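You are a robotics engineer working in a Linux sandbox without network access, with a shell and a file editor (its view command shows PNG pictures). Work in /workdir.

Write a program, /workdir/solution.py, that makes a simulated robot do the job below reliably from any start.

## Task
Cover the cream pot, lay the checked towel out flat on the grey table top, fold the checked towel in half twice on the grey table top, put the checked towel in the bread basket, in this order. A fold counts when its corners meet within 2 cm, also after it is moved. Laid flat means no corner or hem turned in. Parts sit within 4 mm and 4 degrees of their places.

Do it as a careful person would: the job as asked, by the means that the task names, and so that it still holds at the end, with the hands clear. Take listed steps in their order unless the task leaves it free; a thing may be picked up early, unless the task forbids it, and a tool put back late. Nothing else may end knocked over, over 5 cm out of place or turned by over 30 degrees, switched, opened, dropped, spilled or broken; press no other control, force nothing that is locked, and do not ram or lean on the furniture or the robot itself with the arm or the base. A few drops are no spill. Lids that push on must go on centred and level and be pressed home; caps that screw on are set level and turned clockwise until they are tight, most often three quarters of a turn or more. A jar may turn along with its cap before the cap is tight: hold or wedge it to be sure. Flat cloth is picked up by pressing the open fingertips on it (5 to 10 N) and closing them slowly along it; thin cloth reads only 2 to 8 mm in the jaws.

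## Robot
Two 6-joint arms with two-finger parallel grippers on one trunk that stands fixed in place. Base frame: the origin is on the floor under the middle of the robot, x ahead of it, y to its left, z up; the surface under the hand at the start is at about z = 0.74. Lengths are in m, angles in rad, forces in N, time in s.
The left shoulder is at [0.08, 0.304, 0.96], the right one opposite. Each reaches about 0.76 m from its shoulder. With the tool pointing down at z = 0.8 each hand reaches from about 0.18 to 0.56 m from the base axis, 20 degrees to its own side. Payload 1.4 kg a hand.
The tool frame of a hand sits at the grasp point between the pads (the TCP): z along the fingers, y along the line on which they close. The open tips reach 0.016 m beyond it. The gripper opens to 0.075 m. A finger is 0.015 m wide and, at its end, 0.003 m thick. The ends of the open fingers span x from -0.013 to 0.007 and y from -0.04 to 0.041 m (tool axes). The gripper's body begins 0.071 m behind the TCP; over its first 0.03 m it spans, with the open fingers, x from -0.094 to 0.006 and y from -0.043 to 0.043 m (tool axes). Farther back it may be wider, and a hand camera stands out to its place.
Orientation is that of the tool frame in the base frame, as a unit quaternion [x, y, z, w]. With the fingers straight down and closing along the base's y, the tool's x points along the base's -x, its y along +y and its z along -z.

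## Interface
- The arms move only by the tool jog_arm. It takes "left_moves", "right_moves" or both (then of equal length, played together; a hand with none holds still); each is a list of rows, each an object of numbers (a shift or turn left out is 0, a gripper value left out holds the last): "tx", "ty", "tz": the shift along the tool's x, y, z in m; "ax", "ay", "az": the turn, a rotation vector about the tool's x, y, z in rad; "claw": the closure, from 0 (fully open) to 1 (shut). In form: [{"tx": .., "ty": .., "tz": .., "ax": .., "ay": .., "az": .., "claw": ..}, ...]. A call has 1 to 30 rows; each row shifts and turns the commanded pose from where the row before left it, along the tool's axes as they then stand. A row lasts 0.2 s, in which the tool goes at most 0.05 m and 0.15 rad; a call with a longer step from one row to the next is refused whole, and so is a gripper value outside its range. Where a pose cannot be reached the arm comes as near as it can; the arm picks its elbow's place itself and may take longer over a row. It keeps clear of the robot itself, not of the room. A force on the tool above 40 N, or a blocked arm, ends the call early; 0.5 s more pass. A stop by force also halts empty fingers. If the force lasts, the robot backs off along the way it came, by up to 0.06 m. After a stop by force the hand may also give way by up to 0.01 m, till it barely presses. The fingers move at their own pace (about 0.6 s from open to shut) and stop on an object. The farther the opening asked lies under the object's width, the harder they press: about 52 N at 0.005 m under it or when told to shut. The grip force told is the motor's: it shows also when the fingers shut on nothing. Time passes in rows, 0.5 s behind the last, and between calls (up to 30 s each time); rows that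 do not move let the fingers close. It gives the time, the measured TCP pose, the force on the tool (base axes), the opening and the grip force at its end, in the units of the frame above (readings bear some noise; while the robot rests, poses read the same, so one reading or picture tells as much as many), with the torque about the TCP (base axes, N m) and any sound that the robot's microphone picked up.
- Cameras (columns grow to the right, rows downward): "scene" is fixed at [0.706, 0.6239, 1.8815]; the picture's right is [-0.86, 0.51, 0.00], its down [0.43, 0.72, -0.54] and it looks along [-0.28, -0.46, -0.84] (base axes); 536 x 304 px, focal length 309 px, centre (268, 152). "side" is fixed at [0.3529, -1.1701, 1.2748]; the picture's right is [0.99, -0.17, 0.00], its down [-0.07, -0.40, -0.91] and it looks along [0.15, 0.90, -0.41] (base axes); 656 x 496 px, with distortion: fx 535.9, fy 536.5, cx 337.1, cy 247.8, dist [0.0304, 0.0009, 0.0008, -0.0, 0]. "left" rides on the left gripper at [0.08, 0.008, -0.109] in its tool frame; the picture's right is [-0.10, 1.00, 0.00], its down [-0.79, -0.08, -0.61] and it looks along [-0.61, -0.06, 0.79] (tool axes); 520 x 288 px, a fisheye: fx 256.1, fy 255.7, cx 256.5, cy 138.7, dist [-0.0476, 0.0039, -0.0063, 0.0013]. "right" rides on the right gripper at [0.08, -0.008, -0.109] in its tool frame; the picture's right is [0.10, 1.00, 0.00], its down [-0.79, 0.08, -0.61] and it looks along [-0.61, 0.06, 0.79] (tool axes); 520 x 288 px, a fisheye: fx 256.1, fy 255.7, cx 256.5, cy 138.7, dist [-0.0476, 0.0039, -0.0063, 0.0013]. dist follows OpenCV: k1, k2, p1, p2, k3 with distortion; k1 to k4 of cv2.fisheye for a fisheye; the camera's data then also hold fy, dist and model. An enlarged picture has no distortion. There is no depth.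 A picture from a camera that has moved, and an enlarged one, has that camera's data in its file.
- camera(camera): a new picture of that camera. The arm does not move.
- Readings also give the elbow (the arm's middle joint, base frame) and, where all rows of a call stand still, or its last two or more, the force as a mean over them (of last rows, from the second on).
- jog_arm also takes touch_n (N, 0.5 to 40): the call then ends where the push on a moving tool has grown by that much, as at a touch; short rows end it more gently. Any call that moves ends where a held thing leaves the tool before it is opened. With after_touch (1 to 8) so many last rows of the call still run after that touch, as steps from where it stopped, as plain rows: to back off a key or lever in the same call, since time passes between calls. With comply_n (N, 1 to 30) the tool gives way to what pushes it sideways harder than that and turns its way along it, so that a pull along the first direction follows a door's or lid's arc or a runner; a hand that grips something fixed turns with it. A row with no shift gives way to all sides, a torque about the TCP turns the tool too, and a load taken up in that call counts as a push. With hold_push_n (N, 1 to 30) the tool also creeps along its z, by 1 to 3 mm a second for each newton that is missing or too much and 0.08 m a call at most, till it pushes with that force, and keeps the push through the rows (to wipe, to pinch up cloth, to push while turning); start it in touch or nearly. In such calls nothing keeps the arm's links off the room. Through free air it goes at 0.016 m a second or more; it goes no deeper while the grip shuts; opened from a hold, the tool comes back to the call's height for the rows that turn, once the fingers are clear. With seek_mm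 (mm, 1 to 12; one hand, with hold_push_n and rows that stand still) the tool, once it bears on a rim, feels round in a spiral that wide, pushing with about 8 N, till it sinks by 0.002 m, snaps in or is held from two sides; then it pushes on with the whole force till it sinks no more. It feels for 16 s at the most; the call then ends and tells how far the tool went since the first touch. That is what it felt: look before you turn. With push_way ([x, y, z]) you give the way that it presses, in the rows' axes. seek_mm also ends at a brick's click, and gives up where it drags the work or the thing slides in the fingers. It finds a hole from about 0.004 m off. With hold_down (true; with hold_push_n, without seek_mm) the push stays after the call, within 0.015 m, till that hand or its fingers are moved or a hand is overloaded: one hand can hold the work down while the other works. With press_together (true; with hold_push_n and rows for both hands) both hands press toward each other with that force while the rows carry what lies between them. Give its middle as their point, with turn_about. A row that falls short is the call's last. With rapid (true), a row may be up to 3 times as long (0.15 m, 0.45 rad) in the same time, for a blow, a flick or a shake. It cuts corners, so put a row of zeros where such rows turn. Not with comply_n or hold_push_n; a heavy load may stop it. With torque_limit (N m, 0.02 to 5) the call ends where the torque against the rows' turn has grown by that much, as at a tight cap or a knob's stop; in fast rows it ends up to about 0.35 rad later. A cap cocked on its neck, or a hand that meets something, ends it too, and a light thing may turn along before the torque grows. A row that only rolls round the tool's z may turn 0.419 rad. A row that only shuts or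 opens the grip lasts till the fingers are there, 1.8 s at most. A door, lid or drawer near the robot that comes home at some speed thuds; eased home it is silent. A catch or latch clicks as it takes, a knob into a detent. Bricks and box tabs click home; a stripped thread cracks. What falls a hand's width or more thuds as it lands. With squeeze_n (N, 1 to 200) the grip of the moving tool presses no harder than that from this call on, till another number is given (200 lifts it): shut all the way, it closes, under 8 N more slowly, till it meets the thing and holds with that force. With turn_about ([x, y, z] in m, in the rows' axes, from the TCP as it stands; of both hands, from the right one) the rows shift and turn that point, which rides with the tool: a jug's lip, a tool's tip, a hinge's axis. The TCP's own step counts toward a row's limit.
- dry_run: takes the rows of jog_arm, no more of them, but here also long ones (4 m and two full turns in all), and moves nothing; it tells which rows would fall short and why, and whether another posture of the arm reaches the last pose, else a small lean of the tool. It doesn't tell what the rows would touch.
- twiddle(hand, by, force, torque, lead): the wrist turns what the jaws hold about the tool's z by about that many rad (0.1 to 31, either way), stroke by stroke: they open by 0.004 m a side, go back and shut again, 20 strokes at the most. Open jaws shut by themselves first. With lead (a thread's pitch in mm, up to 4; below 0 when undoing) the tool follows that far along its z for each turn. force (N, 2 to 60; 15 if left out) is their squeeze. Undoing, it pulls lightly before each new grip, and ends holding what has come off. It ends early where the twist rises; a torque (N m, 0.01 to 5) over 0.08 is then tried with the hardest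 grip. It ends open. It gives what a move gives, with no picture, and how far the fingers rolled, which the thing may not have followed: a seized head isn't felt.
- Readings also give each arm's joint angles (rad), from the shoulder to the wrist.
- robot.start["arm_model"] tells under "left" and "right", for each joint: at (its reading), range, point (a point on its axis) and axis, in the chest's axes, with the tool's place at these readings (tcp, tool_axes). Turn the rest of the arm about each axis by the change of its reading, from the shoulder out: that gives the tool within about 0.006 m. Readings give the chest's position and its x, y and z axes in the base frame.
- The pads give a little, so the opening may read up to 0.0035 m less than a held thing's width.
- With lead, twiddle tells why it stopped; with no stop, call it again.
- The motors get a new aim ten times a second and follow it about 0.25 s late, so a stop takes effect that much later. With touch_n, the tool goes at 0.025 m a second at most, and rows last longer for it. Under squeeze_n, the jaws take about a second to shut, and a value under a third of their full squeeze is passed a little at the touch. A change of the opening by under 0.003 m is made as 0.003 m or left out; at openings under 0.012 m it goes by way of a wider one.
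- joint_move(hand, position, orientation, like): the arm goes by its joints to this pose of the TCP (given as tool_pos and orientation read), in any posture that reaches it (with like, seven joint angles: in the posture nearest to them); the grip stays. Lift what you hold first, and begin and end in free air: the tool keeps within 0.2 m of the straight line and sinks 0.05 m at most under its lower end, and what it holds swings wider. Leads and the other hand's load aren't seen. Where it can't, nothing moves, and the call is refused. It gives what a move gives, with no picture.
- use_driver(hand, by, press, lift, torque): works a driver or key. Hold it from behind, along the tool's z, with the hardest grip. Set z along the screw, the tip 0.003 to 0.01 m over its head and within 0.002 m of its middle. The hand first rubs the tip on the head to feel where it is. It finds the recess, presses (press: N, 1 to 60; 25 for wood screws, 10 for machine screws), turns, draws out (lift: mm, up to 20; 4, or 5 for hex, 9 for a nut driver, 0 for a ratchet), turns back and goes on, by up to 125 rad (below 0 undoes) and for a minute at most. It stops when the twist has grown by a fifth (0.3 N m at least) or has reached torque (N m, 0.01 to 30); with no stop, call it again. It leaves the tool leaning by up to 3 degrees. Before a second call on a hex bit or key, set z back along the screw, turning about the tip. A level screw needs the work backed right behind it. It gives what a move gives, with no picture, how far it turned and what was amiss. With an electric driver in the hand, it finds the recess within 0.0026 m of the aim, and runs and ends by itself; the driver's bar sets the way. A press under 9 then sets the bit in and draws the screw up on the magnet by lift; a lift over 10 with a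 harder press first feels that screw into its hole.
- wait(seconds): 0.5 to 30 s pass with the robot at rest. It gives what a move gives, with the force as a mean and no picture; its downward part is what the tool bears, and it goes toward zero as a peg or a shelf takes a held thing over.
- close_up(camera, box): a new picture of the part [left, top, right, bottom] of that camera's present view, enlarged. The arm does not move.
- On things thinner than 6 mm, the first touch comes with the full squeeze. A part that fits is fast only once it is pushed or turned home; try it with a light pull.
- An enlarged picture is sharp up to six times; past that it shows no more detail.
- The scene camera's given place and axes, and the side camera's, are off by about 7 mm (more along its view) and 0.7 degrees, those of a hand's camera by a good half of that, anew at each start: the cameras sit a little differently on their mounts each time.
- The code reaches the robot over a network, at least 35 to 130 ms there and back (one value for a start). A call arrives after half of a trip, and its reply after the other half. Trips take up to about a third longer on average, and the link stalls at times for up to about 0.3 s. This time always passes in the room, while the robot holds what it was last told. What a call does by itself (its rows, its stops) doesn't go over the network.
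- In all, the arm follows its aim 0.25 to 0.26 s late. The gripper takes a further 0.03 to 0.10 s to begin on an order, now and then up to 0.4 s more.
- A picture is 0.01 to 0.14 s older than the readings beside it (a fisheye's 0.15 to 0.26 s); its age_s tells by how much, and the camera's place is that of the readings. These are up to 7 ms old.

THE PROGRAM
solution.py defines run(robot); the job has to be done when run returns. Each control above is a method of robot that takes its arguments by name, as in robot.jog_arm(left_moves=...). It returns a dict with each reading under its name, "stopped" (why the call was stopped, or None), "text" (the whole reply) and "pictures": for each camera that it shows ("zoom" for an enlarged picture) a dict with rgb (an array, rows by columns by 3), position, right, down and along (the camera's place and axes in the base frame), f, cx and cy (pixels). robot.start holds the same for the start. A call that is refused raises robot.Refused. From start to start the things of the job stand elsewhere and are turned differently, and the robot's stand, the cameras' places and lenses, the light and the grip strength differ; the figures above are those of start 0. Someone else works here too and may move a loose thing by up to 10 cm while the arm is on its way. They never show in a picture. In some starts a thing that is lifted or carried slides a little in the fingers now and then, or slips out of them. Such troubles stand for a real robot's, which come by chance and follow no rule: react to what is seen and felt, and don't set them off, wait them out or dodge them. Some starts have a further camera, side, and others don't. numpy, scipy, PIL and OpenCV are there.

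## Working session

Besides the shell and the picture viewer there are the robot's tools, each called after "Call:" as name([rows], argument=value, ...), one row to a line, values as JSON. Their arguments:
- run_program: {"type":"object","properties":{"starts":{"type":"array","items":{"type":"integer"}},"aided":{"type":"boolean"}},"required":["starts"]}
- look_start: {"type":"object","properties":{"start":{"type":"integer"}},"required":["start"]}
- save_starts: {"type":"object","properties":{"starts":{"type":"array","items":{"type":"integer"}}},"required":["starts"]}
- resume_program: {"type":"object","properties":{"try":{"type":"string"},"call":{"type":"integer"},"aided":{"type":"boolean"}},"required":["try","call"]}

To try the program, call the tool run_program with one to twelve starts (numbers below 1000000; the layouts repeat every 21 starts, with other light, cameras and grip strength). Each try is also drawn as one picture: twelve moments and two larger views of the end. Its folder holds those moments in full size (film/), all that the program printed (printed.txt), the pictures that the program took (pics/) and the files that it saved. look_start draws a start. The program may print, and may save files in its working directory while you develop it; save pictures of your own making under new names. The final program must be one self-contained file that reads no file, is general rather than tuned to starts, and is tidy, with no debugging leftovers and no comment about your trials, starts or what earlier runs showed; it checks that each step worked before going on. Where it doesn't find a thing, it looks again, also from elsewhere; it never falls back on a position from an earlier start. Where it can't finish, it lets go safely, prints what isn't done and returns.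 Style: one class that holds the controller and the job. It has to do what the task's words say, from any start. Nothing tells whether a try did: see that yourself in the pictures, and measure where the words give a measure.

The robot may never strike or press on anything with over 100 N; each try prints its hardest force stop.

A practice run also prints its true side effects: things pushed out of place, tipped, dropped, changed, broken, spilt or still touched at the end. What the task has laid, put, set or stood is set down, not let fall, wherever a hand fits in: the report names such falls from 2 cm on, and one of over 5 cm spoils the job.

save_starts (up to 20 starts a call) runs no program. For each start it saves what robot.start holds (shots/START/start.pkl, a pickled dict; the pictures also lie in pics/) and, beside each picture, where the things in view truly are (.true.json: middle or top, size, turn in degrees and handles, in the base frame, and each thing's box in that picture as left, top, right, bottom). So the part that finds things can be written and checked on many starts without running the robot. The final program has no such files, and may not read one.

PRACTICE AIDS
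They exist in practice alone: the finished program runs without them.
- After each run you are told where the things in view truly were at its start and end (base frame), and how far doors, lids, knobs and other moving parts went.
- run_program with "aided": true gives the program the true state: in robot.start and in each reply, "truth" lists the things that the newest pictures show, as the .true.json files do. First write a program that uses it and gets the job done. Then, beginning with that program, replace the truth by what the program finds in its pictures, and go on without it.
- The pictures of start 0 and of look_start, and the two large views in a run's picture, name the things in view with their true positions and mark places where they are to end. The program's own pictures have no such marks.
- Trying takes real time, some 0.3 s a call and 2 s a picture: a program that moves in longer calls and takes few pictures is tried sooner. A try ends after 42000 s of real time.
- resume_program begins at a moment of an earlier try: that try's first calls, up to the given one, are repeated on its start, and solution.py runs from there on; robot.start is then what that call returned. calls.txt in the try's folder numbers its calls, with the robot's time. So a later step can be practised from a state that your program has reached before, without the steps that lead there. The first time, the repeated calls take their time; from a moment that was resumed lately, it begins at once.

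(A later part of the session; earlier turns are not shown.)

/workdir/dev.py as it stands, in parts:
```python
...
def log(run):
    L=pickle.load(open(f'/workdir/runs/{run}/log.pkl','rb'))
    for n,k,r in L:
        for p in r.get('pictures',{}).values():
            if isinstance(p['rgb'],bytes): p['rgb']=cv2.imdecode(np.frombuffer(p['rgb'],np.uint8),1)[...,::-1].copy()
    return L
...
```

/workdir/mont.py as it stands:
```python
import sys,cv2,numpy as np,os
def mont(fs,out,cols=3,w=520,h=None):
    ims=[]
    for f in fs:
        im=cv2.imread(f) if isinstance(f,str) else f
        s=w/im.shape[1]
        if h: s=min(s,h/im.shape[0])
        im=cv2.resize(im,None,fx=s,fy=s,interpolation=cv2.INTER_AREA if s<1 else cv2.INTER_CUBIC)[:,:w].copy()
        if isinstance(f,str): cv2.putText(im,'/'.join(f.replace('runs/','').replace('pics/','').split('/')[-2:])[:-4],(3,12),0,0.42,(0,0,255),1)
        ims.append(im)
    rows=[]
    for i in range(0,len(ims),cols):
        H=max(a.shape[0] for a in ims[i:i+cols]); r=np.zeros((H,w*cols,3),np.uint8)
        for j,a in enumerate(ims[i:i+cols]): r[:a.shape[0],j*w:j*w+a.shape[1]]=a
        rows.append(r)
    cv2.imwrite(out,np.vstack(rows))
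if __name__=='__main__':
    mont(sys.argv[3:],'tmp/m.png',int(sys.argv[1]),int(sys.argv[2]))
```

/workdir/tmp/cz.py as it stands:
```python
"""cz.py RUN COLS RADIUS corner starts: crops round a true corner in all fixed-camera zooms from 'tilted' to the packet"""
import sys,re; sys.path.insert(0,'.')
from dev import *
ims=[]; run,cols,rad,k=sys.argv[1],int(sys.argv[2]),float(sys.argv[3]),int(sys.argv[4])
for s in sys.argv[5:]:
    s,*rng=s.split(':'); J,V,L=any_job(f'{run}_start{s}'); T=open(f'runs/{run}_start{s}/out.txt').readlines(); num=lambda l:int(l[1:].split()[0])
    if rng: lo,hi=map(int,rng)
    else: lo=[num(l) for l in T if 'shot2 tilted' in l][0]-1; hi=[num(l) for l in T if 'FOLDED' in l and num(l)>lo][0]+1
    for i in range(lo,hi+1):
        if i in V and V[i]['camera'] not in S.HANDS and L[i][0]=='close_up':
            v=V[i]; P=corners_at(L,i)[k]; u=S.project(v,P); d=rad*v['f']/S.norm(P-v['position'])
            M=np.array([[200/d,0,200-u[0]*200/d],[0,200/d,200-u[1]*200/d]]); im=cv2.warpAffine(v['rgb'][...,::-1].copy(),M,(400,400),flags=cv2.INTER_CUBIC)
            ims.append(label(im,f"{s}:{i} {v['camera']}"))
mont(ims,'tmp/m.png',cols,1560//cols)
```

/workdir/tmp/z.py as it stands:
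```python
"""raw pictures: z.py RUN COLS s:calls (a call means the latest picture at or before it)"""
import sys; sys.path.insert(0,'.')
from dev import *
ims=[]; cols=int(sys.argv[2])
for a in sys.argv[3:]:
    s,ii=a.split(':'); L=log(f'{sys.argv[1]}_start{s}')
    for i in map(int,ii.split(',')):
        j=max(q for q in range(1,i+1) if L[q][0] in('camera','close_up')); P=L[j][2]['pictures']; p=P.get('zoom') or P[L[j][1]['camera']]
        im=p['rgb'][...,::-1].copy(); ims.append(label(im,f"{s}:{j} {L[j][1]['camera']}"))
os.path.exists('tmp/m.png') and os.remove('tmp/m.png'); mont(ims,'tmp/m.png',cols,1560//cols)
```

```bash
cd /workdir; cat runs/042_start106/out.txt | cut -c1-260; cat tmp/h4.py; cat tmp/r2.py; python3 - <<'E'
import sys; sys.path.insert(0,'.')
from dev import *
L=log('061_start142')
for n,k,r in L[::-1]:
    t=[t for t in r.get('truth',[]) if t['name']=='checked towel']
    if t: print(t[0]); break
E
```

```text
[2 335s 4r] restored 034_start106
[5 341s 24r] miss -0.0058502163900084544 [0.32  0.004]
[9 346s 47r] misses {'left': np.float64(5.4)}
[16 352s 81r] misses {'left': np.float64(-1.5)}
[20 361s 212r] pinched {'left': 0.0039}
[20 361s 212r] ridge left
[22 361s 214r] pinched [[-3, -5, -1], [-2, -3, -5], [-2, -459, 0], [1, 457, 4]] at [[448, -225, 741], [450, 234, 741], [452, 237, 746], [451, -220, 742]] [[318, 5, 757]] [0.0039, 0.0747]
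[25 363s 225r] tent [[-3, -4, -1], [-1, -3, -6], [-1, -263, 0], [-1, 262, 5]] at [[438, -132, 741], [439, 131, 741], [440, 134, 747], [441, -128, 742]] [[359, -2, 895]] [0.0039, 0.0747]
[26 365s 236r] axes [ 0.133 -0.377 -0.917]
[28 365s 237r] hang [[-12, 13, -8], [6, -16, -6], [-12, -11, -2], [-6, 40, 0]] at [[433, 23, 781], [445, 34, 783], [439, 50, 789], [445, 10, 789]] [[393, -1, 1041]] [0.0039, 0.0747]
[31 370s 263r] outside [[-18, 15, -5], [2, -19, -7], [-8, -10, -2], [-12, 44, 4]] at [[417, 455, 581], [425, 465, 583], [423, 484, 590], [435, 440, 586]] [[407, 431, 850]] [0.0039, 0.0747]
[34 374s 287r] down [[-11, 6, 1], [-15, 9, -8], [-2, 0, -1], [6, -3, 10]] at [[485, 275, 743], [487, 275, 744], [502, 266, 752], [496, 269, 742]] [[397, 33, 765]] [0.0036, 0.0747]
[39 380s 304r] end [[-11, 7, 2], [-15, 9, -8], [-2, 1, -1], [6, -3, 11]] at [[485, 276, 743], [487, 275, 744], [502, 266, 752], [496, 269, 741]] [] [0.0747, 0.0747]
[39 380s 304r] end
def pairs(C): return [mm(C[a]-C[b]) for a,b in ((0,3),(1,2),(0,1),(2,3))]
def shot(J,R,tag,P=None,rad=.2,cams=('side','scene')):
    H=[J.fingertips(h) for h in HANDS if J.holds(h)]
    if P is None: P=np.mean(H,0) if H else fresh(J,R).mean(0); P[2]=(P[2]+.74)/2
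    for cam in cams:
        if cam in R.start['pictures']: dev_zoom(J,cam,P,rad)
    C=fresh(J,R); R.say(tag,pairs(C),'at',mm(C),[mm(h) for h in H],[round(J.opening(h),4) for h in HANDS])
def ends(J,R):
    C=fresh(J,R)[:,:2]; a,b=(C[0]+C[3])/2,(C[1]+C[2])/2
    r,l=(a,b) if a[1]<b[1] else (b,a); aside=unit(l-r); return r,l,-across(aside),aside
def dpinch(J,hand,inner,outward,w,heading,lean=0,stay=1):
    place=place_at(inner+outward*w/2,0,heading,lean); J.hover({hand:place},w); J.press({hand:place}); J.level([hand])
    p,A=J.aimed[hand]; c=1-w/FULL_OPENING; sh=np.r_[-outward*w/2*stay,0]
    J.bear({hand:[(p+s*sh,A) for s in (.33,.66,1,1,1)]},[c+(1-c)*s for s in (.33,.66,1,1,1)])
    J.place[hand]=shifted(place,sh[:2]); J.move({hand:[shifted(J.place[hand],rise=.03)]},pace=.02)
def A(J,R):
    r,l,ahead,aside=ends(J,R); J.park('left'); mid=r-.082*ahead
    dpinch(J,'right',mid+V.get('bite',.032)*aside,-aside,V.get('bite',.032)+.01,bearing(ahead)); shot(J,R,'pinched',rad=.13)
    h=bearing(ahead); at=lambda s,z,sl=0:slanted(mid+s*aside,z,h,sl*aside)
    J.move({'right':[at(.05,.1),at(.07,.18),at(.09,.22)]},pace=.03); shot(J,R,'up')
    l=fresh(J,R)[:,:2]; l=(l[1]+l[2])/2-.082*ahead; at=lambda s,z,sl=0:slanted(l+s*aside,z,h,sl*aside)
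    J.move({'right':[at(-.13,.17,-.1),at(-.07,.1,-.2)]},pace=.03); shot(J,R,'over',rad=.16)
    J.move({'right':[at(-.04,.05,-.3),at(-.03,.03,-.3)]},pace=.02); shot(J,R,'down',rad=.16)
    J.grip(['right'],.04); J.move({'right':[at(0,.05,-.3),at(.02,.14,-.3)]},pace=.025); J.park('right'); shot(J,R,'end',at_height(l-.1*aside,.75),.17)
def B(J,R):
    r,l,ahead,aside=ends(J,R); J.park('left'); mid=(r+l)/2-V.get('inset',.075)*ahead; h=bearing(ahead)
    place=place_at(mid,0,h); J.hover({'right':place},.075); J.press({'right':place},.0012,3); J.catch_crease({'right':place},.075); shot(J,R,'pinched',rad=.13)
    at=lambda s,z,sl=0:slanted(mid+s*aside,z,h,sl*aside); H=V.get('H',.12)
    J.move({'right':[at(-.03,H*.6,.1),at(-.15,H,.3)]},pace=.04); shot(J,R,'half')
    J.move({'right':[at(-.25,H,.4)]},pace=.04); shot(J,R,'late')
def G(J,R):
    r,l,ahead,aside=ends(J,R); J.park('right'); h=bearing(ahead); w=V.get('w',.05); lean=V.get('lean',.3)
    t=J.towel_in([J.view_down('left',(r+l)/2-.1*ahead)])
    mid=(r+l)/2-.08*ahead; mid=mid-ahead*(J.reach_of(t,mid,-ahead)-V.get('inset',.012))
    border=np.exp(1.33j*np.sign(J.phase_of(t.blue,t.mask,mid,aside).imag)); cr=SimpleNamespace(direction=aside,border=border,mask=t.mask,places={})
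    R.say('miss',J.miss(cr,t.blue,t.mask,mid),mid); mid=mid+J.miss(cr,t.blue,t.mask,mid)*aside
    cr.places['left']=place_at(mid,0,h,lean); J.note=lambda *a:R.say(*a); J.pinch_crease(cr,['left'],w); shot(J,R,'pinched',rad=.13)
    J.move({'left':[place_at(mid+.04*ahead,.15,h,lean-.1)]},pace=.03); shot(J,R,'tent')
    J.move({'left':[place_at(mid+.075*ahead,.31,h,lean-.6)]},pace=.03,rest=3); R.say('axes',J.pose('left')[1][:,2]); shot(J,R,'hang')
    if V.get('stop'): return
    at=lambda i,z,c=0:place_at(J.spot(-.18,TABLE_HALF[1]-i),z,h,lean-.6,c)
    J.move({'left':[at(-.06,.31),at(-.06,.1)]},pace=.04,rest=2); shot(J,R,'outside',at_height(J.spot(-.18,.65),.72))
    at=lambda i,z,c=0:place_at(J.spot(-.18,TABLE_HALF[1]-i),z,h-.6*c/.6,(lean-.6)*(1-c/.6),c)
    J.move({'left':[at(.02,.08,.15),at(.14,.04,.5),at(.34,.022,.6)]},pace=.025); shot(J,R,'down')
    J.note=lambda *a:None; J.let_go(['left'],.035); J.park('left'); shot(J,R,'end',at_height(J.spot(-.18,.4),.75),.18)
def comb(J,R,h,lean,x=-.18):
    at=lambda i,z,c=0:place_at(J.spot(x,TABLE_HALF[1]-i),z,h,lean,c)
    J.move({'left':[at(-.06,.27),at(-.06,.1)]},pace=.04,rest=2); R.say('outside',pairs(fresh(J,R)))
    J.move({'left':[at(.02,.08,.15),at(.14,.04,.5),at(.34,.022,.6)]},pace=.025); shot(J,R,'down',cams=['scene'])
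    if V.get('quick'): return
    J.note=lambda *a:None; J.let_go(['left'],.035); J.park('left'); shot(J,R,'end',at_height(J.spot(x,.38),.75),.18)
def H(J,R):
    h=0; p=J.place['left'].copy(); lean=p[4]=.3; w=V.get('w',.045); R.say(p)
    J.move({'left':[place_at(p[:2]+[.005,0],V.get('lift',.045),h,lean)]},pace=.02); shot(J,R,'raised',rad=.13,cams=['side'])
    J.move({'left':[place_at(p,.02,h,lean)]},pace=.02); J.grip(['left'],w)
    J.move({'left':[place_at(p,.07,h,lean)]},pace=.03); shot(J,R,'ridge',at_height(p[:2]+[.07,0],.75),.13); J.look('left')
    q=p[:2]+[V.get('on',.075),0]
    J.move({'left':[place_at(q,.07,h,lean),place_at(q,V.get('z',.009),h,lean)]},pace=.02); J.settle(['left'],.0015,3); J.look('left')
    J.grip(['left'],0); shot(J,R,'gripped',rad=.13,cams=['side'])
    J.move({'left':[place_at(q,.26,h,lean)]},pace=.03,rest=3); shot(J,R,'hang')
    comb(J,R,h,lean)
def H2(J,R):
    h=0; lean=V.get('lean',.3); J.place['left'][4]=.3; q=np.array([.468-V['inset'],.005])
    J.move({'left':[place_at(q,.07,h,lean),place_at(q,V.get('z',.007),h,lean)]},pace=.02); J.settle(['left'],.0015,3)
    J.grip(['left'],0); shot(J,R,'gripped',rad=.13,cams=['side'])
    lean+=V.get('skew',0)
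    J.move({'left':[place_at(q,.27,h,lean)]},pace=.03,rest=3); shot(J,R,'hang',cams=['scene'])
    comb(J,R,h,lean)
def experiment(R):
    J,s=restore(R); J.note=lambda *a:None
    globals()[V['f']](J,R)
def turned(place, spin):
    axes = turn(spin) @ axes_at(place)
    tilt = unit(np.cross(-UP, axes[:, 2])) * np.arccos(np.clip(-axes[2, 2], -1, 1))
    heading = place[3] + wrap(bearing(turn(-tilt) @ -axes[:, 0]) - place[3])
    cant, back = tilt[:2] @ np.c_[way(heading), across(way(heading))]
    return np.r_[place[:3], heading, -back, cant]
def rel(J,R,tag,cams=('scene',)):
    P=J.fingertips('left'); P[2]=(P[2]+.74)/2
    for cam in cams: dev_zoom(J,cam,P+[0,.1*(P[2]<.8),0],.19)
    C=fresh(J,R)
    R.say(tag,mm(C-C.mean(0)),'max',round(1000*max(norm((a-b)[:2]) for a in C for b in C)),'mean',mm(C.mean(0)-J.fingertips('left')),[round(J.opening(h)*1000,1) for h in HANDS])
def comb(J,v):
    skew,lean=v.get('skew',.45),v.get('lean',.15); travel=max(.3,TABLE_HALF[1]-J.on_table(np.array([.4,.08]))[1]); edge=max(-.22,J.abreast(.3))
    slope=min(np.tan(skew),(-.07-edge)/travel)
    steps=((-.06,.27,0),(-.06,.1,0),(.02,.08,.3),(.14,.04,.85),(travel,.022,1))
    return [place_at(J.spot(edge+slope*max(i,0),TABLE_HALF[1]-i),z,J.table_turn+s*(np.arctan(slope)-skew),lean+(1-s)*skew,v.get('cant',.6)*s) for i,z,s in steps]
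def experiment(R):
    J,s=restore(R); J.note=lambda *a:None
    J.place['right']=rolled(np.r_[J.fingertips('right'),0,.14,0],1.1); J.place['left']=np.r_[J.fingertips('left'),0,.1,0]
    apart=norm(J.fingertips('left')-J.fingertips('right'))+.004; far=J.place['left'][:2]; tilt=.42
    def pair(z,t,y=0):
        tip=np.r_[far[0]-.06*t,y,TABLE_Z+z]; spin=np.array([0,-t,0])
        return {'left':turned(rolled(np.r_[tip,0,.2,0],-.45),spin),'right':turned(rolled(np.r_[tip+turn(spin)@[-apart,0,0],0,.14,0],.7),spin)}
    a,b=pair(.24,0),pair(.29,tilt,.05)
    J.move({h:[a[h],b[h]] for h in HANDS},pace=.03,rest=2); rel(J,R,'tilted',('side','scene'))
    J.let_go(['right'],.03); J.park('right'); rel(J,R,'alone',('side','scene'))
    for k,v in enumerate(V['vs']):
        R.say('==',v); c=comb(J,v)
        if k: J.move({'left':[np.r_[J.place['left'][:2]+[-.04,.12],c[0][2:]]]},pace=.035)
        J.move({'left':c[:1]},pace=.035,rest=3); rel(J,R,'hang')
        J.move({'left':c[1:]},pace=v.get('pace',.022),rest=1); rel(J,R,'drawn')
{'name': 'checked towel', 'centre': [0.326, 0.238, 0.756], 'corners': [[0.211, 0.132, 0.741], [0.323, 0.02, 0.75], [0.4, 0.428, 0.75], [0.317, 0.468, 0.759]], 'top_z': 0.792, 'own_corners': [[0.211, 0.132, 0.741], [0.364, 0.395, 0.742], [0.317, 0.468, 0.759], [0.306, 0.056, 0.741]], 'lies_open': 0.27}
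```

```bash
cd /workdir; cat tmp/yy.py; OMP_NUM_THREADS=1 python3 tmp/yy.py 042_start106 4; cat runs/059_start106/out.txt | cut -c1-250
```

```text
"""yy.py RUN_START COLS [from [to]]: all fixed-camera zooms and plain hand pictures"""
import sys; sys.path.insert(0,'.')
from dev import *
ims=[]; cols=int(sys.argv[2]); lo,hi=(list(map(int,sys.argv[3:]))+[0,9999][len(sys.argv)-3:])
for run in sys.argv[1].split(','):
  for i,(n,k,r) in enumerate(log(run)):
    if lo<=i<=hi and (n=='close_up' and k['camera'] not in S.HANDS or n=='camera' and k['camera'] in S.HANDS):
        im=r['pictures']['zoom' if n=='close_up' else k['camera']]['rgb'][...,::-1].copy()
        if n=='camera': im=im[:,70:450].copy()
        ims.append(label(im,str(i)))
mont(ims,'tmp/m.png',cols,1560//cols)
[2 374s 12r] restored 056_start106
[5 377s 54r] tilted [[6, 0, 0], [-5, -5, -7], [-2, 11, 0], [0, -5, 8]] max 16 mean [92, 30, -201] [3.6, 4.2]
[10 383s 97r] alone [[3, 4, 1], [1, -4, -6], [-10, 13, -1], [7, -12, 7]] max 30 mean [64, 51, -204] [3.6, 74.7]
[10 383s 97r] == {}
[12 387s 133r] hang [[3, 2, -1], [-1, -4, -5], [1, 16, 5], [-4, -14, 2]] max 30 mean [96, 41, -197] [3.3, 74.7]
[14 393s 216r] drawn [[4, 2, -1], [-5, 3, -1], [0, 2, 5], [2, -6, -4]] max 11 mean [43, 216, -12] [3.0, 74.7]
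[14 393s 216r] == {'cant': 0.3}
[17 398s 275r] hang [[3, -7, -2], [8, 8, -5], [21, 15, 6], [-31, -15, 2]] max 60 mean [76, -62, -198] [3.0, 74.7]
[19 404s 350r] drawn [[13, 3, -1], [3, 4, -1], [8, 3, 5], [-24, -9, -4]] max 39 mean [27, 216, -25] [3.0, 74.7]
[19 404s 350r] == {'lean': 0.25, 'pace': 0.03}
[22 410s 410r] hang [[-2, 9, -3], [-4, 4, -7], [-2, 32, 11], [7, -47, 0]] max 80 mean [96, 41, -194] [3.0, 74.7]
[24 414s 465r] drawn [[5, 2, 0], [-3, 4, -1], [2, 0, 5], [-5, -6, -5]] max 13 mean [51, 216, -22] [3.0, 74.7]
[24 414s 465r] end
```

View /workdir/tmp/m.png

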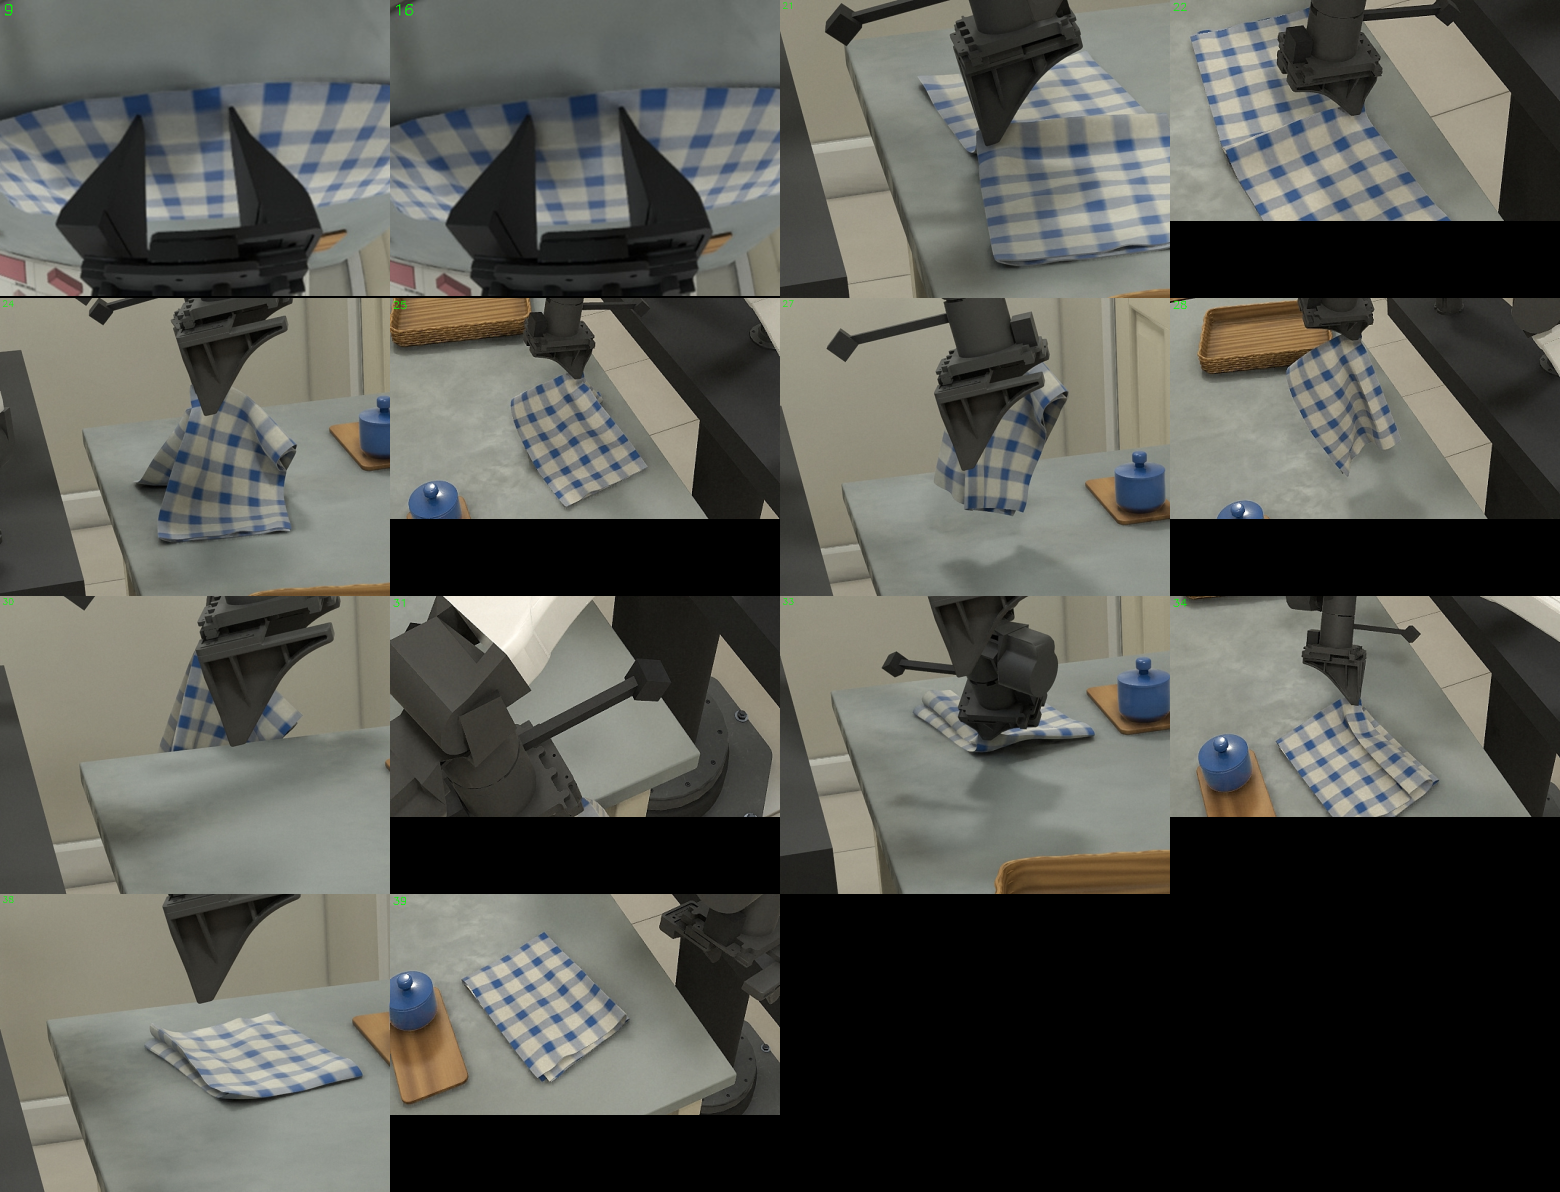

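```bash
cd /workdir; cat > tmp/ord.py <<'E'
import re,sys,glob,numpy as np
for run in sys.argv[1:]:
  for f in sorted(glob.glob(f'runs/{run}_start*/out.txt')):
    L=[l for l in open(f)]; s=re.search(r'start(\d+)',f)[1]; seq=[]
    for i,l in enumerate(L):
        if ']  towel' in l and '[[' in l:
            C=np.array(eval(l[l.index('[['):l.index(']]')+2]))*1000; op=float(l.split(']]')[1].split()[0])
            if op>.75 or not seq:
                near=np.argsort(C[:,0]); nl,nr=sorted(near[:2],key=lambda k:-C[k,1]); fl,fr=sorted(near[2:],key=lambda k:-C[k,1])
                t='%d%d%d%d(%.2f)'%(fl,nl,nr,fr,op)+('z'+','.join('%d'%(z-740) for z in C[:,2]) if op>.9 else '')
                if not seq: t='heap '+str((C[:,:2]-C[:,:2].mean(0)).round().astype(int).tolist())
                if not seq or seq[-1]!=t: seq.append(t)
    print(run,s,*seq)
E
python3 tmp/ord.py 034 061 | cut -c1-330
```

```text
034 105 heap [[-36, -52], [-39, 84], [10, 36], [64, -70]] 2103(0.81) 2103(0.88) 2103(0.83) 1230(0.76) 1230(0.92)z1,1,4,2 1230(0.98)z2,1,4,2 1230(0.95)z1,3,3,1 1230(0.92)z1,5,1,2 1230(0.97)z1,5,1,1 1230(0.94)z1,5,2,-65 1230(0.89)
034 106 heap [[-48, -46], [-30, 91], [18, 41], [60, -87]] 2103(0.95)z5,1,22,1 2103(0.90)
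034 107 heap [[-37, -49], [-35, 96], [22, 35], [49, -82]] 2103(0.94)z1,1,17,1 2103(0.95)z1,1,8,1 2103(0.91)z1,1,3,1
034 109 heap [[-41, -46], [-27, 90], [14, 40], [55, -85]]
034 111 heap [[-55, -31], [-2, 108], [42, 27], [15, -103]] 0321(0.96)z3,2,1,1 0321(0.90)
034 113 heap [[-65, -27], [1, 99], [39, 15], [24, -86]] 2103(0.97)z5,4,1,10 2103(0.96)z5,-33,1,9
034 114 heap [[-57, -20], [1, 97], [35, 28], [22, -104]] 1230(0.86)
034 117 heap [[-31, -52], [-50, 83], [3, 46], [78, -77]] 2103(0.95)z1,13,7,1 2103(0.90)
034 118 heap [[-33, -53], [-64, 90], [6, 39], [91, -75]] 2103(0.95)z9,2,5,2 2103(0.90)
034 119 heap [[-51, -32], [-17, 85], [14, 39], [54, -92]] 1230(0.96)z6,20,2,13 1230(0.96)z6,2,6,13 1230(0.91)z3,2,1,13
034 120 heap [[-46, -45], [-44, 102], [30, 37], [61, -94]] 2103(0.81) 1230(0.79) 2103(0.80) 2103(0.77)
034 123 heap [[-48, -34], [-24, 90], [14, 40], [60, -95]] 2103(0.94)z1,6,1,2 1230(0.87) 1230(0.97)z4,1,11,10 1230(0.93)z1,1,11,-76 1230(0.80) 1230(0.82) 2103(0.96)z1,12,1,2 2103(0.90)
061 126 heap [[-36, -52], [-39, 84], [10, 36], [64, -70]]
061 128 heap [[-37, -49], [-35, 96], [22, 35], [49, -81]] 1230(0.94)z1,1,5,2 1230(0.96)z1,1,6,1 1230(0.91)z1,1,4,1
061 130 heap [[-41, -46], [-27, 90], [14, 40], [55, -85]] 2103(0.95)z1,1,17,12 2103(0.99)z1,-6,13,12 2103(1.00)z1,1,12,12 2103(0.89)
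061 131 heap [[-58, -30], [-1, 91], [30, 40], [30, -100]] 2103(0.96)z4,1,1,1 2103(0.88)
061 133 heap [[-51, -28], [-3, 101], [35, 28], [20, -100]] 1230(0.99)z2,2,6,3 1230(0.89)
061 136
061 138 heap [[-31, -52], [-50, 83], [3, 46], [78, -77]] 1230(0.93)z10,1,2,14 1230(0.97)z9,1,4,16 1230(0.91)z4,1,1,14
061 141 heap [[-46, -45], [-44, 102], [30, 37], [61, -94]] 2103(0.94)z4,1,1,4 2103(0.89)
061 142 heap [[-66, -39], [-31, 96], [45, 38], [53, -96]] 2103(0.99)z8,2,6,2 2103(0.91)z7,3,5,1
061 143 heap [[-46, -42], [-32, 98], [28, 32], [50, -86]] 1230(0.87) 2103(0.95)z1,7,1,1 2103(0.89)
061 145 heap [[-47, -43], [-35, 86], [7, 41], [75, -84]]
061 146 heap [[-47, -38], [-19, 96], [27, 38], [38, -96]] 2103(0.77) 2103(0.76) 2103(0.99)z1,1,1,1 2103(0.92)z1,1,1,1
```

```bash
cd /workdir; OMP_NUM_THREADS=1 python3 tmp/z.py 061 4 142:232,233,238,239 131:235,236,241,242 141:244,245,250,251 133:388,389,395,396
```

```text
(no output)
```

View /workdir/tmp/m.png

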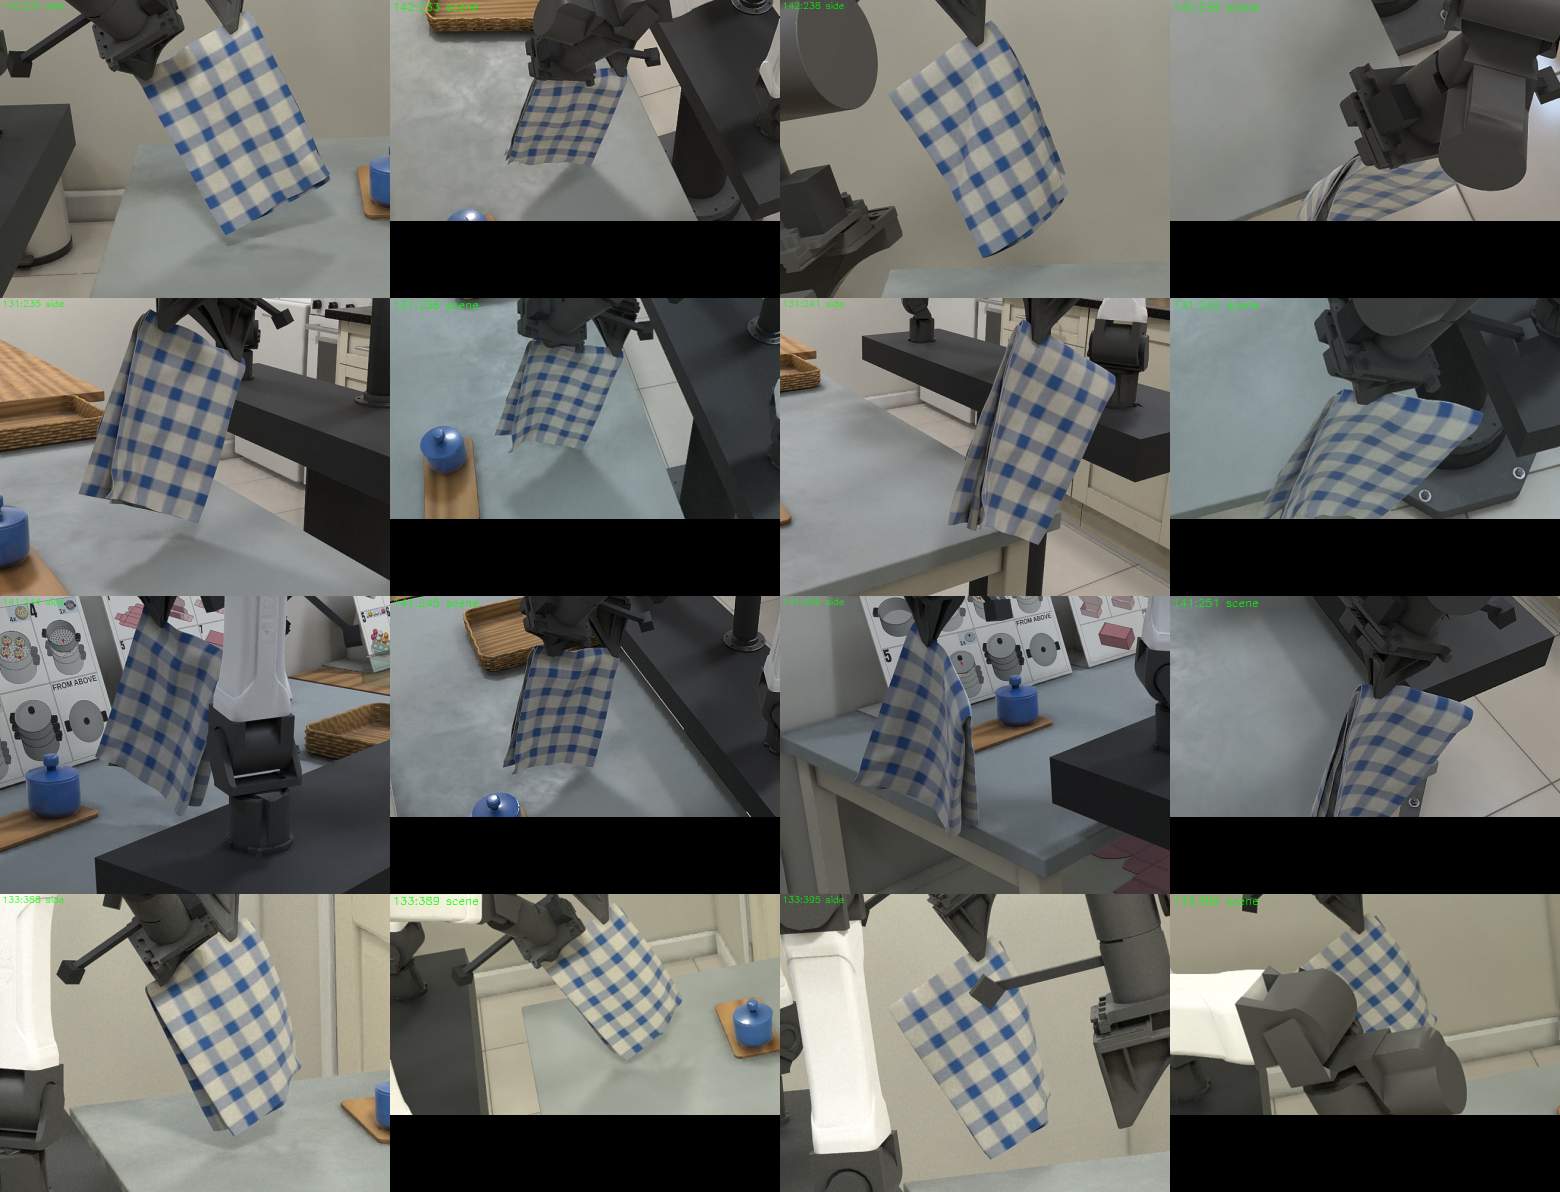

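```bash
cd /workdir; sed -n '/FLAT/,/tilted/p' runs/061_start142/out.txt | cut -c1-200; sed -n 165,235p runs/061_start142/calls.txt | cut -c1-110; cat tmp/pp.py; OMP_NUM_THREADS=1 python3 tmp/state.py 061_start142 061_start143 061_start131 061_start130; ls -la tmp/st.py
```

```text
[174 264s 2142r] FLAT
[174 264s 2142r] aim [1, 0, 0, -3, 0, -1, -2]
[181 275s 2183r] misses {'left': np.float64(-0.6), 'right': np.float64(-1.6)}
[187 286s 2312r] pinched {'left': 0.0029, 'right': 0.0026}
[189 286s 2315r] RIDGE [0.0029, 0.0026] [array([0.394, 0.479, 0.753]), array([0.421, 0.034, 0.746])]
[189 286s 2315r]  towel [[0.28, 0.011, 0.747], [0.258, 0.484, 0.743], [0.552, 0.504, 0.745], [0.572, 0.027, 0.741]] 0.91 0.769
[190 288s 2331r] shot2 lifted gaps [[-20, -2, 0], [-2, -5, 6], [-8, -472, -12], [-10, 475, 6]] at [[407, 22, 751], [415, 494, 763], [417, 499, 757], [427, 24, 751]] [[398, 480, 906], [424, 36, 902]]
[193 291s 2360r] shot2 hangs gaps [[-20, 0, -4], [-1, -4, 4], [-18, -472, -4], [-1, 476, -4]] at [[540, -104, 772], [558, 368, 776], [559, 372, 772], [560, -104, 776]] [[555, 354, 919], [555, -91, 922
[196 295s 2414r] shot2 down gaps [[-6, -2, 0], [-2, -4, -7], [-7, -475, -3], [3, 477, 10]] at [[474, -110, 741], [481, 365, 744], [483, 369, 751], [480, -108, 741]] [[329, 353, 764], [330, -90, 768]]
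[197 296s 2424r] setting left right
[197 296s 2424r] left [0.329 0.353 0.764]
[197 296s 2424r] right [ 0.327 -0.093  0.761]
[205 306s 2467r] FOLDED 0.533 [15.5 11.1] WORST 6 GAP [[-6, -2, 0], [-2, -3, -7], [-9, -476, -3], [5, 477, 10]]
[206 306s 2469r] aim [2, 2, 3, 3, 4, 4, 4]
[213 318s 2511r] misses {'right': np.float64(0.4)}
[217 323s 2576r] pinched {'right': 0.0033}
[218 323s 2578r] RIDGE [0.0033] [array([0.328, 0.131, 0.748])]
[218 323s 2578r]  towel [[0.454, -0.103, 0.741], [0.465, 0.358, 0.744], [0.467, 0.361, 0.751], [0.459, -0.101, 0.741]] 0.48 0.761
[220 327s 2612r] shot2 aside gaps [[-5, -2, 0], [-2, -3, -7], [-23, -448, -3], [20, 449, 10]] at [[442, -92, 741], [465, 356, 744], [467, 359, 751], [447, -90, 741]] [[333, 132, 774]]
[222 330s 2639r] hem [-12. -13.] [-11.612  11.646] [ 0.466  0.134  0.74  -0.01   0.     0.   ] {'left': np.float64(-0.001287523717315886), 'right': np.float64(0.0060201229916927446)}
[229 336s 2694r] RIDGE [0.0378] [array([0.451, 0.134, 0.747])]
[229 336s 2694r]  towel [[0.442, -0.092, 0.741], [0.465, 0.356, 0.744], [0.467, 0.359, 0.751], [0.447, -0.09, 0.741]] 0.47 0.776
[230 337s 2704r] shot2 gripped 0.0033 gaps [[-4, -1, -1], [-3, -1, -6], [-16, -436, -2], [15, 436, 7]] at [[450, -83, 741], [466, 353, 743], [469, 354, 749], [454, -82, 742]] [[450, 135, 746], [333, 1
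[233 340s 2749r] shot2 tilted gaps [[1, 5, -11], [-21, -1, -15], [22, -11, 9], [0, 17, -5]] at [[539, 183, 823], [517, 194, 814], [538, 195, 829], [538, 178, 834]] [[427, 183, 1021], [316, 182, 976]]
165 254.7 s jog_arm
166 256.3 s jog_arm
167 257.9 s jog_arm
168 262.1 s jog_arm
169 262.1 s close_up
170 262.2 s close_up
171 264.0 s jog_arm
172 264.0 s close_up
173 264.1 s close_up
174 264.5 s close_up
175 270.4 s jog_arm
176 271.4 s jog_arm
177 272.3 s jog_arm
178 273.3 s jog_arm
179 275.0 s jog_arm
180 275.0 s camera
181 275.1 s camera
182 276.1 s jog_arm
183 277.1 s jog_arm
184 278.0 s jog_arm
185 279.0 s jog_arm
186 284.9 s jog_arm
187 286.2 s jog_arm
188 286.2 s camera
189 286.3 s camera
190 287.8 s jog_arm
191 290.6 s jog_arm
192 290.6 s close_up
193 290.7 s close_up
194 294.9 s jog_arm
195 294.9 s close_up
196 295.0 s close_up
197 295.9 s jog_arm
198 296.9 s jog_arm
199 298.4 s jog_arm
200 304.2 s jog_arm
201 304.2 s close_up
202 304.3 s close_up
203 306.1 s jog_arm
204 306.1 s close_up
205 306.2 s close_up
206 306.7 s close_up
207 310.1 s jog_arm
208 313.5 s jog_arm
209 314.4 s jog_arm
210 315.4 s jog_arm
211 316.3 s jog_arm
212 317.5 s jog_arm
213 317.5 s camera
214 318.5 s jog_arm
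215 319.5 s jog_arm
216 322.1 s jog_arm
217 323.2 s jog_arm
218 323.2 s camera
219 325.6 s jog_arm
220 326.6 s jog_arm
221 329.5 s jog_arm
222 329.6 s close_up
223 330.9 s jog_arm
224 331.8 s jog_arm
225 332.8 s jog_arm
226 333.7 s jog_arm
227 334.9 s jog_arm
228 335.8 s jog_arm
229 335.9 s camera
230 336.8 s jog_arm
231 340.2 s jog_arm
232 340.2 s close_up
233 340.3 s close_up
234 341.2 s jog_arm
235 342.8 s jog_arm
def true(J,R):
    t=next((t for t in R.log[-1][2].get('truth',[]) if t['name']=='checked towel'),None)
    if t is None: J.look('scene'); t=R.th['checked towel']
    return np.array(t['own_corners'])
def mm(x): return (np.array(x)*1000).round().astype(int).tolist()
def cant_of(J,h,d):
    y=J.pose(h)[1][:,1]; return round(float(np.degrees(y[2]*np.sign(y[:2]@d))),1)
def hold(J,hands,claws,force,**k):
    down=np.mean([-UP@J.aimed[h][1] for h in hands],0)
    J.follow({h:[J.aimed[h]]*len(claws) for h in hands},claws,hold_push_n=force,push_way=unit(down).tolist(),**k)
def shut(J,places,w,force,steps=1,end=0.):
    c=1-w/FULL_OPENING; hold(J,places,[c]*(2 if force<9 else 5)+list(np.linspace(c,1-end/FULL_OPENING,steps+1)[1:]),force)
def undo(J,places,w,force=7):
    J.move({h:[shifted(p,rise=-.008)] for h,p in places.items()},pace=.012)
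    J.follow({h:[J.aimed[h]] for h in places},1-min(w+.004,.075)/FULL_OPENING)
    J.move({h:[shifted(p,rise=.03)] for h,p in places.items()},pace=.02)
def lever(J,h):
    """where the load bears, along the tool's y, from the fingertips' middle"""
    ax=J.pose(h)[1]; F=np.array(J.state[h+'_force'])@ax; T=np.array(J.state[h+'_ft_torque'])@ax
    return (T[0]+FINGERTIP[2]*F[1])/min(F[2],-3)
def roll(J,h,a):
    p,ax=J.aimed[h]; new=ax@turn([a,0,0]); return (p+(ax-new)@FINGERTIP,new)
def level(J,R,hands,w,force,n=4,gain=.018):
    c=1-w/FULL_OPENING; hold(J,hands,[c]*3,force)
    for _ in range(n):
        im={h:np.clip(lever(J,h)/(w/2+.002),-1,1) for h in hands}; R.say('  level',{h[0]:(round(im[h],2),J.state[h+'_force'][2],round(float(np.degrees(J.pose(h)[1][2,1])),1)) for h in hands})
        if max(map(abs,im.values()))<.3: break
        down=np.mean([-UP@J.aimed[h][1] for h in hands],0)
        J.follow({h:[roll(J,h,-gain*im[h]*(abs(im[h])>.15))]*2 for h in hands},hold_push_n=force,push_way=unit(down).tolist())
-rw-r--r-- 1 agent agent 32563 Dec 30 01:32 tmp/st.py
```

```bash
cd /workdir; sed -n '/FLAT/,/FOLDED/p' runs/061_start143/out.txt | head -14 | cut -c1-200; OMP_NUM_THREADS=1 python3 tmp/cz.py 061 5 0.07 1 143:352:387 142:172:206 130:310:341
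```

```text
[349 598s 5454r] FLAT
[349 598s 5454r] aim [0, -2, -3, -2, -1, -1, 3]
[356 606s 5485r] misses {'left': np.float64(-2.4), 'right': np.float64(-6.4)}
[363 612s 5567r] misses {'right': np.float64(0.8)}
[368 622s 5733r] pinched {'left': 0.0026, 'right': 0.0029}
[370 622s 5737r] RIDGE [0.0026, 0.0029] [array([0.426, 0.287, 0.752]), array([ 0.395, -0.154,  0.756])]
[370 622s 5737r]  towel [[0.255, -0.163, 0.741], [0.289, 0.309, 0.747], [0.575, 0.298, 0.741], [0.548, -0.165, 0.743]] 0.89 0.772
[371 624s 5754r] shot2 lifted gaps [[0, -10, -1], [-16, -2, 0], [-35, -467, -4], [51, 459, 3]] at [[387, -168, 757], [422, 299, 761], [438, 301, 761], [387, -158, 758]] [[429, 287, 906], [399, -153, 9
[374 627s 5784r] shot2 hangs gaps [[-2, -9, -2], [-20, -2, 2], [14, -466, -5], [4, 459, 1]] at [[557, -184, 772], [543, 282, 777], [563, 284, 775], [559, -175, 774]] [[555, 267, 917], [554, -168, 917]
[377 631s 5839r] shot2 down gaps [[-1, -7, -2], [-36, -2, 0], [37, -473, 3], [-2, 468, -5]] at [[480, -187, 744], [443, 286, 741], [479, 288, 741], [481, -180, 746]] [[333, 271, 763], [327, -169, 766]
[378 632s 5849r] setting left right
[378 632s 5849r] left [0.328 0.272 0.762]
[378 632s 5849r] right [ 0.325 -0.17   0.762]
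[386 639s 5881r] FOLDED 0.537 [17. 12.] WORST 36 GAP [[-1, -5, 0], [-36, -2, 0], [39, -471, 6], [-4, 468, -6]]
```

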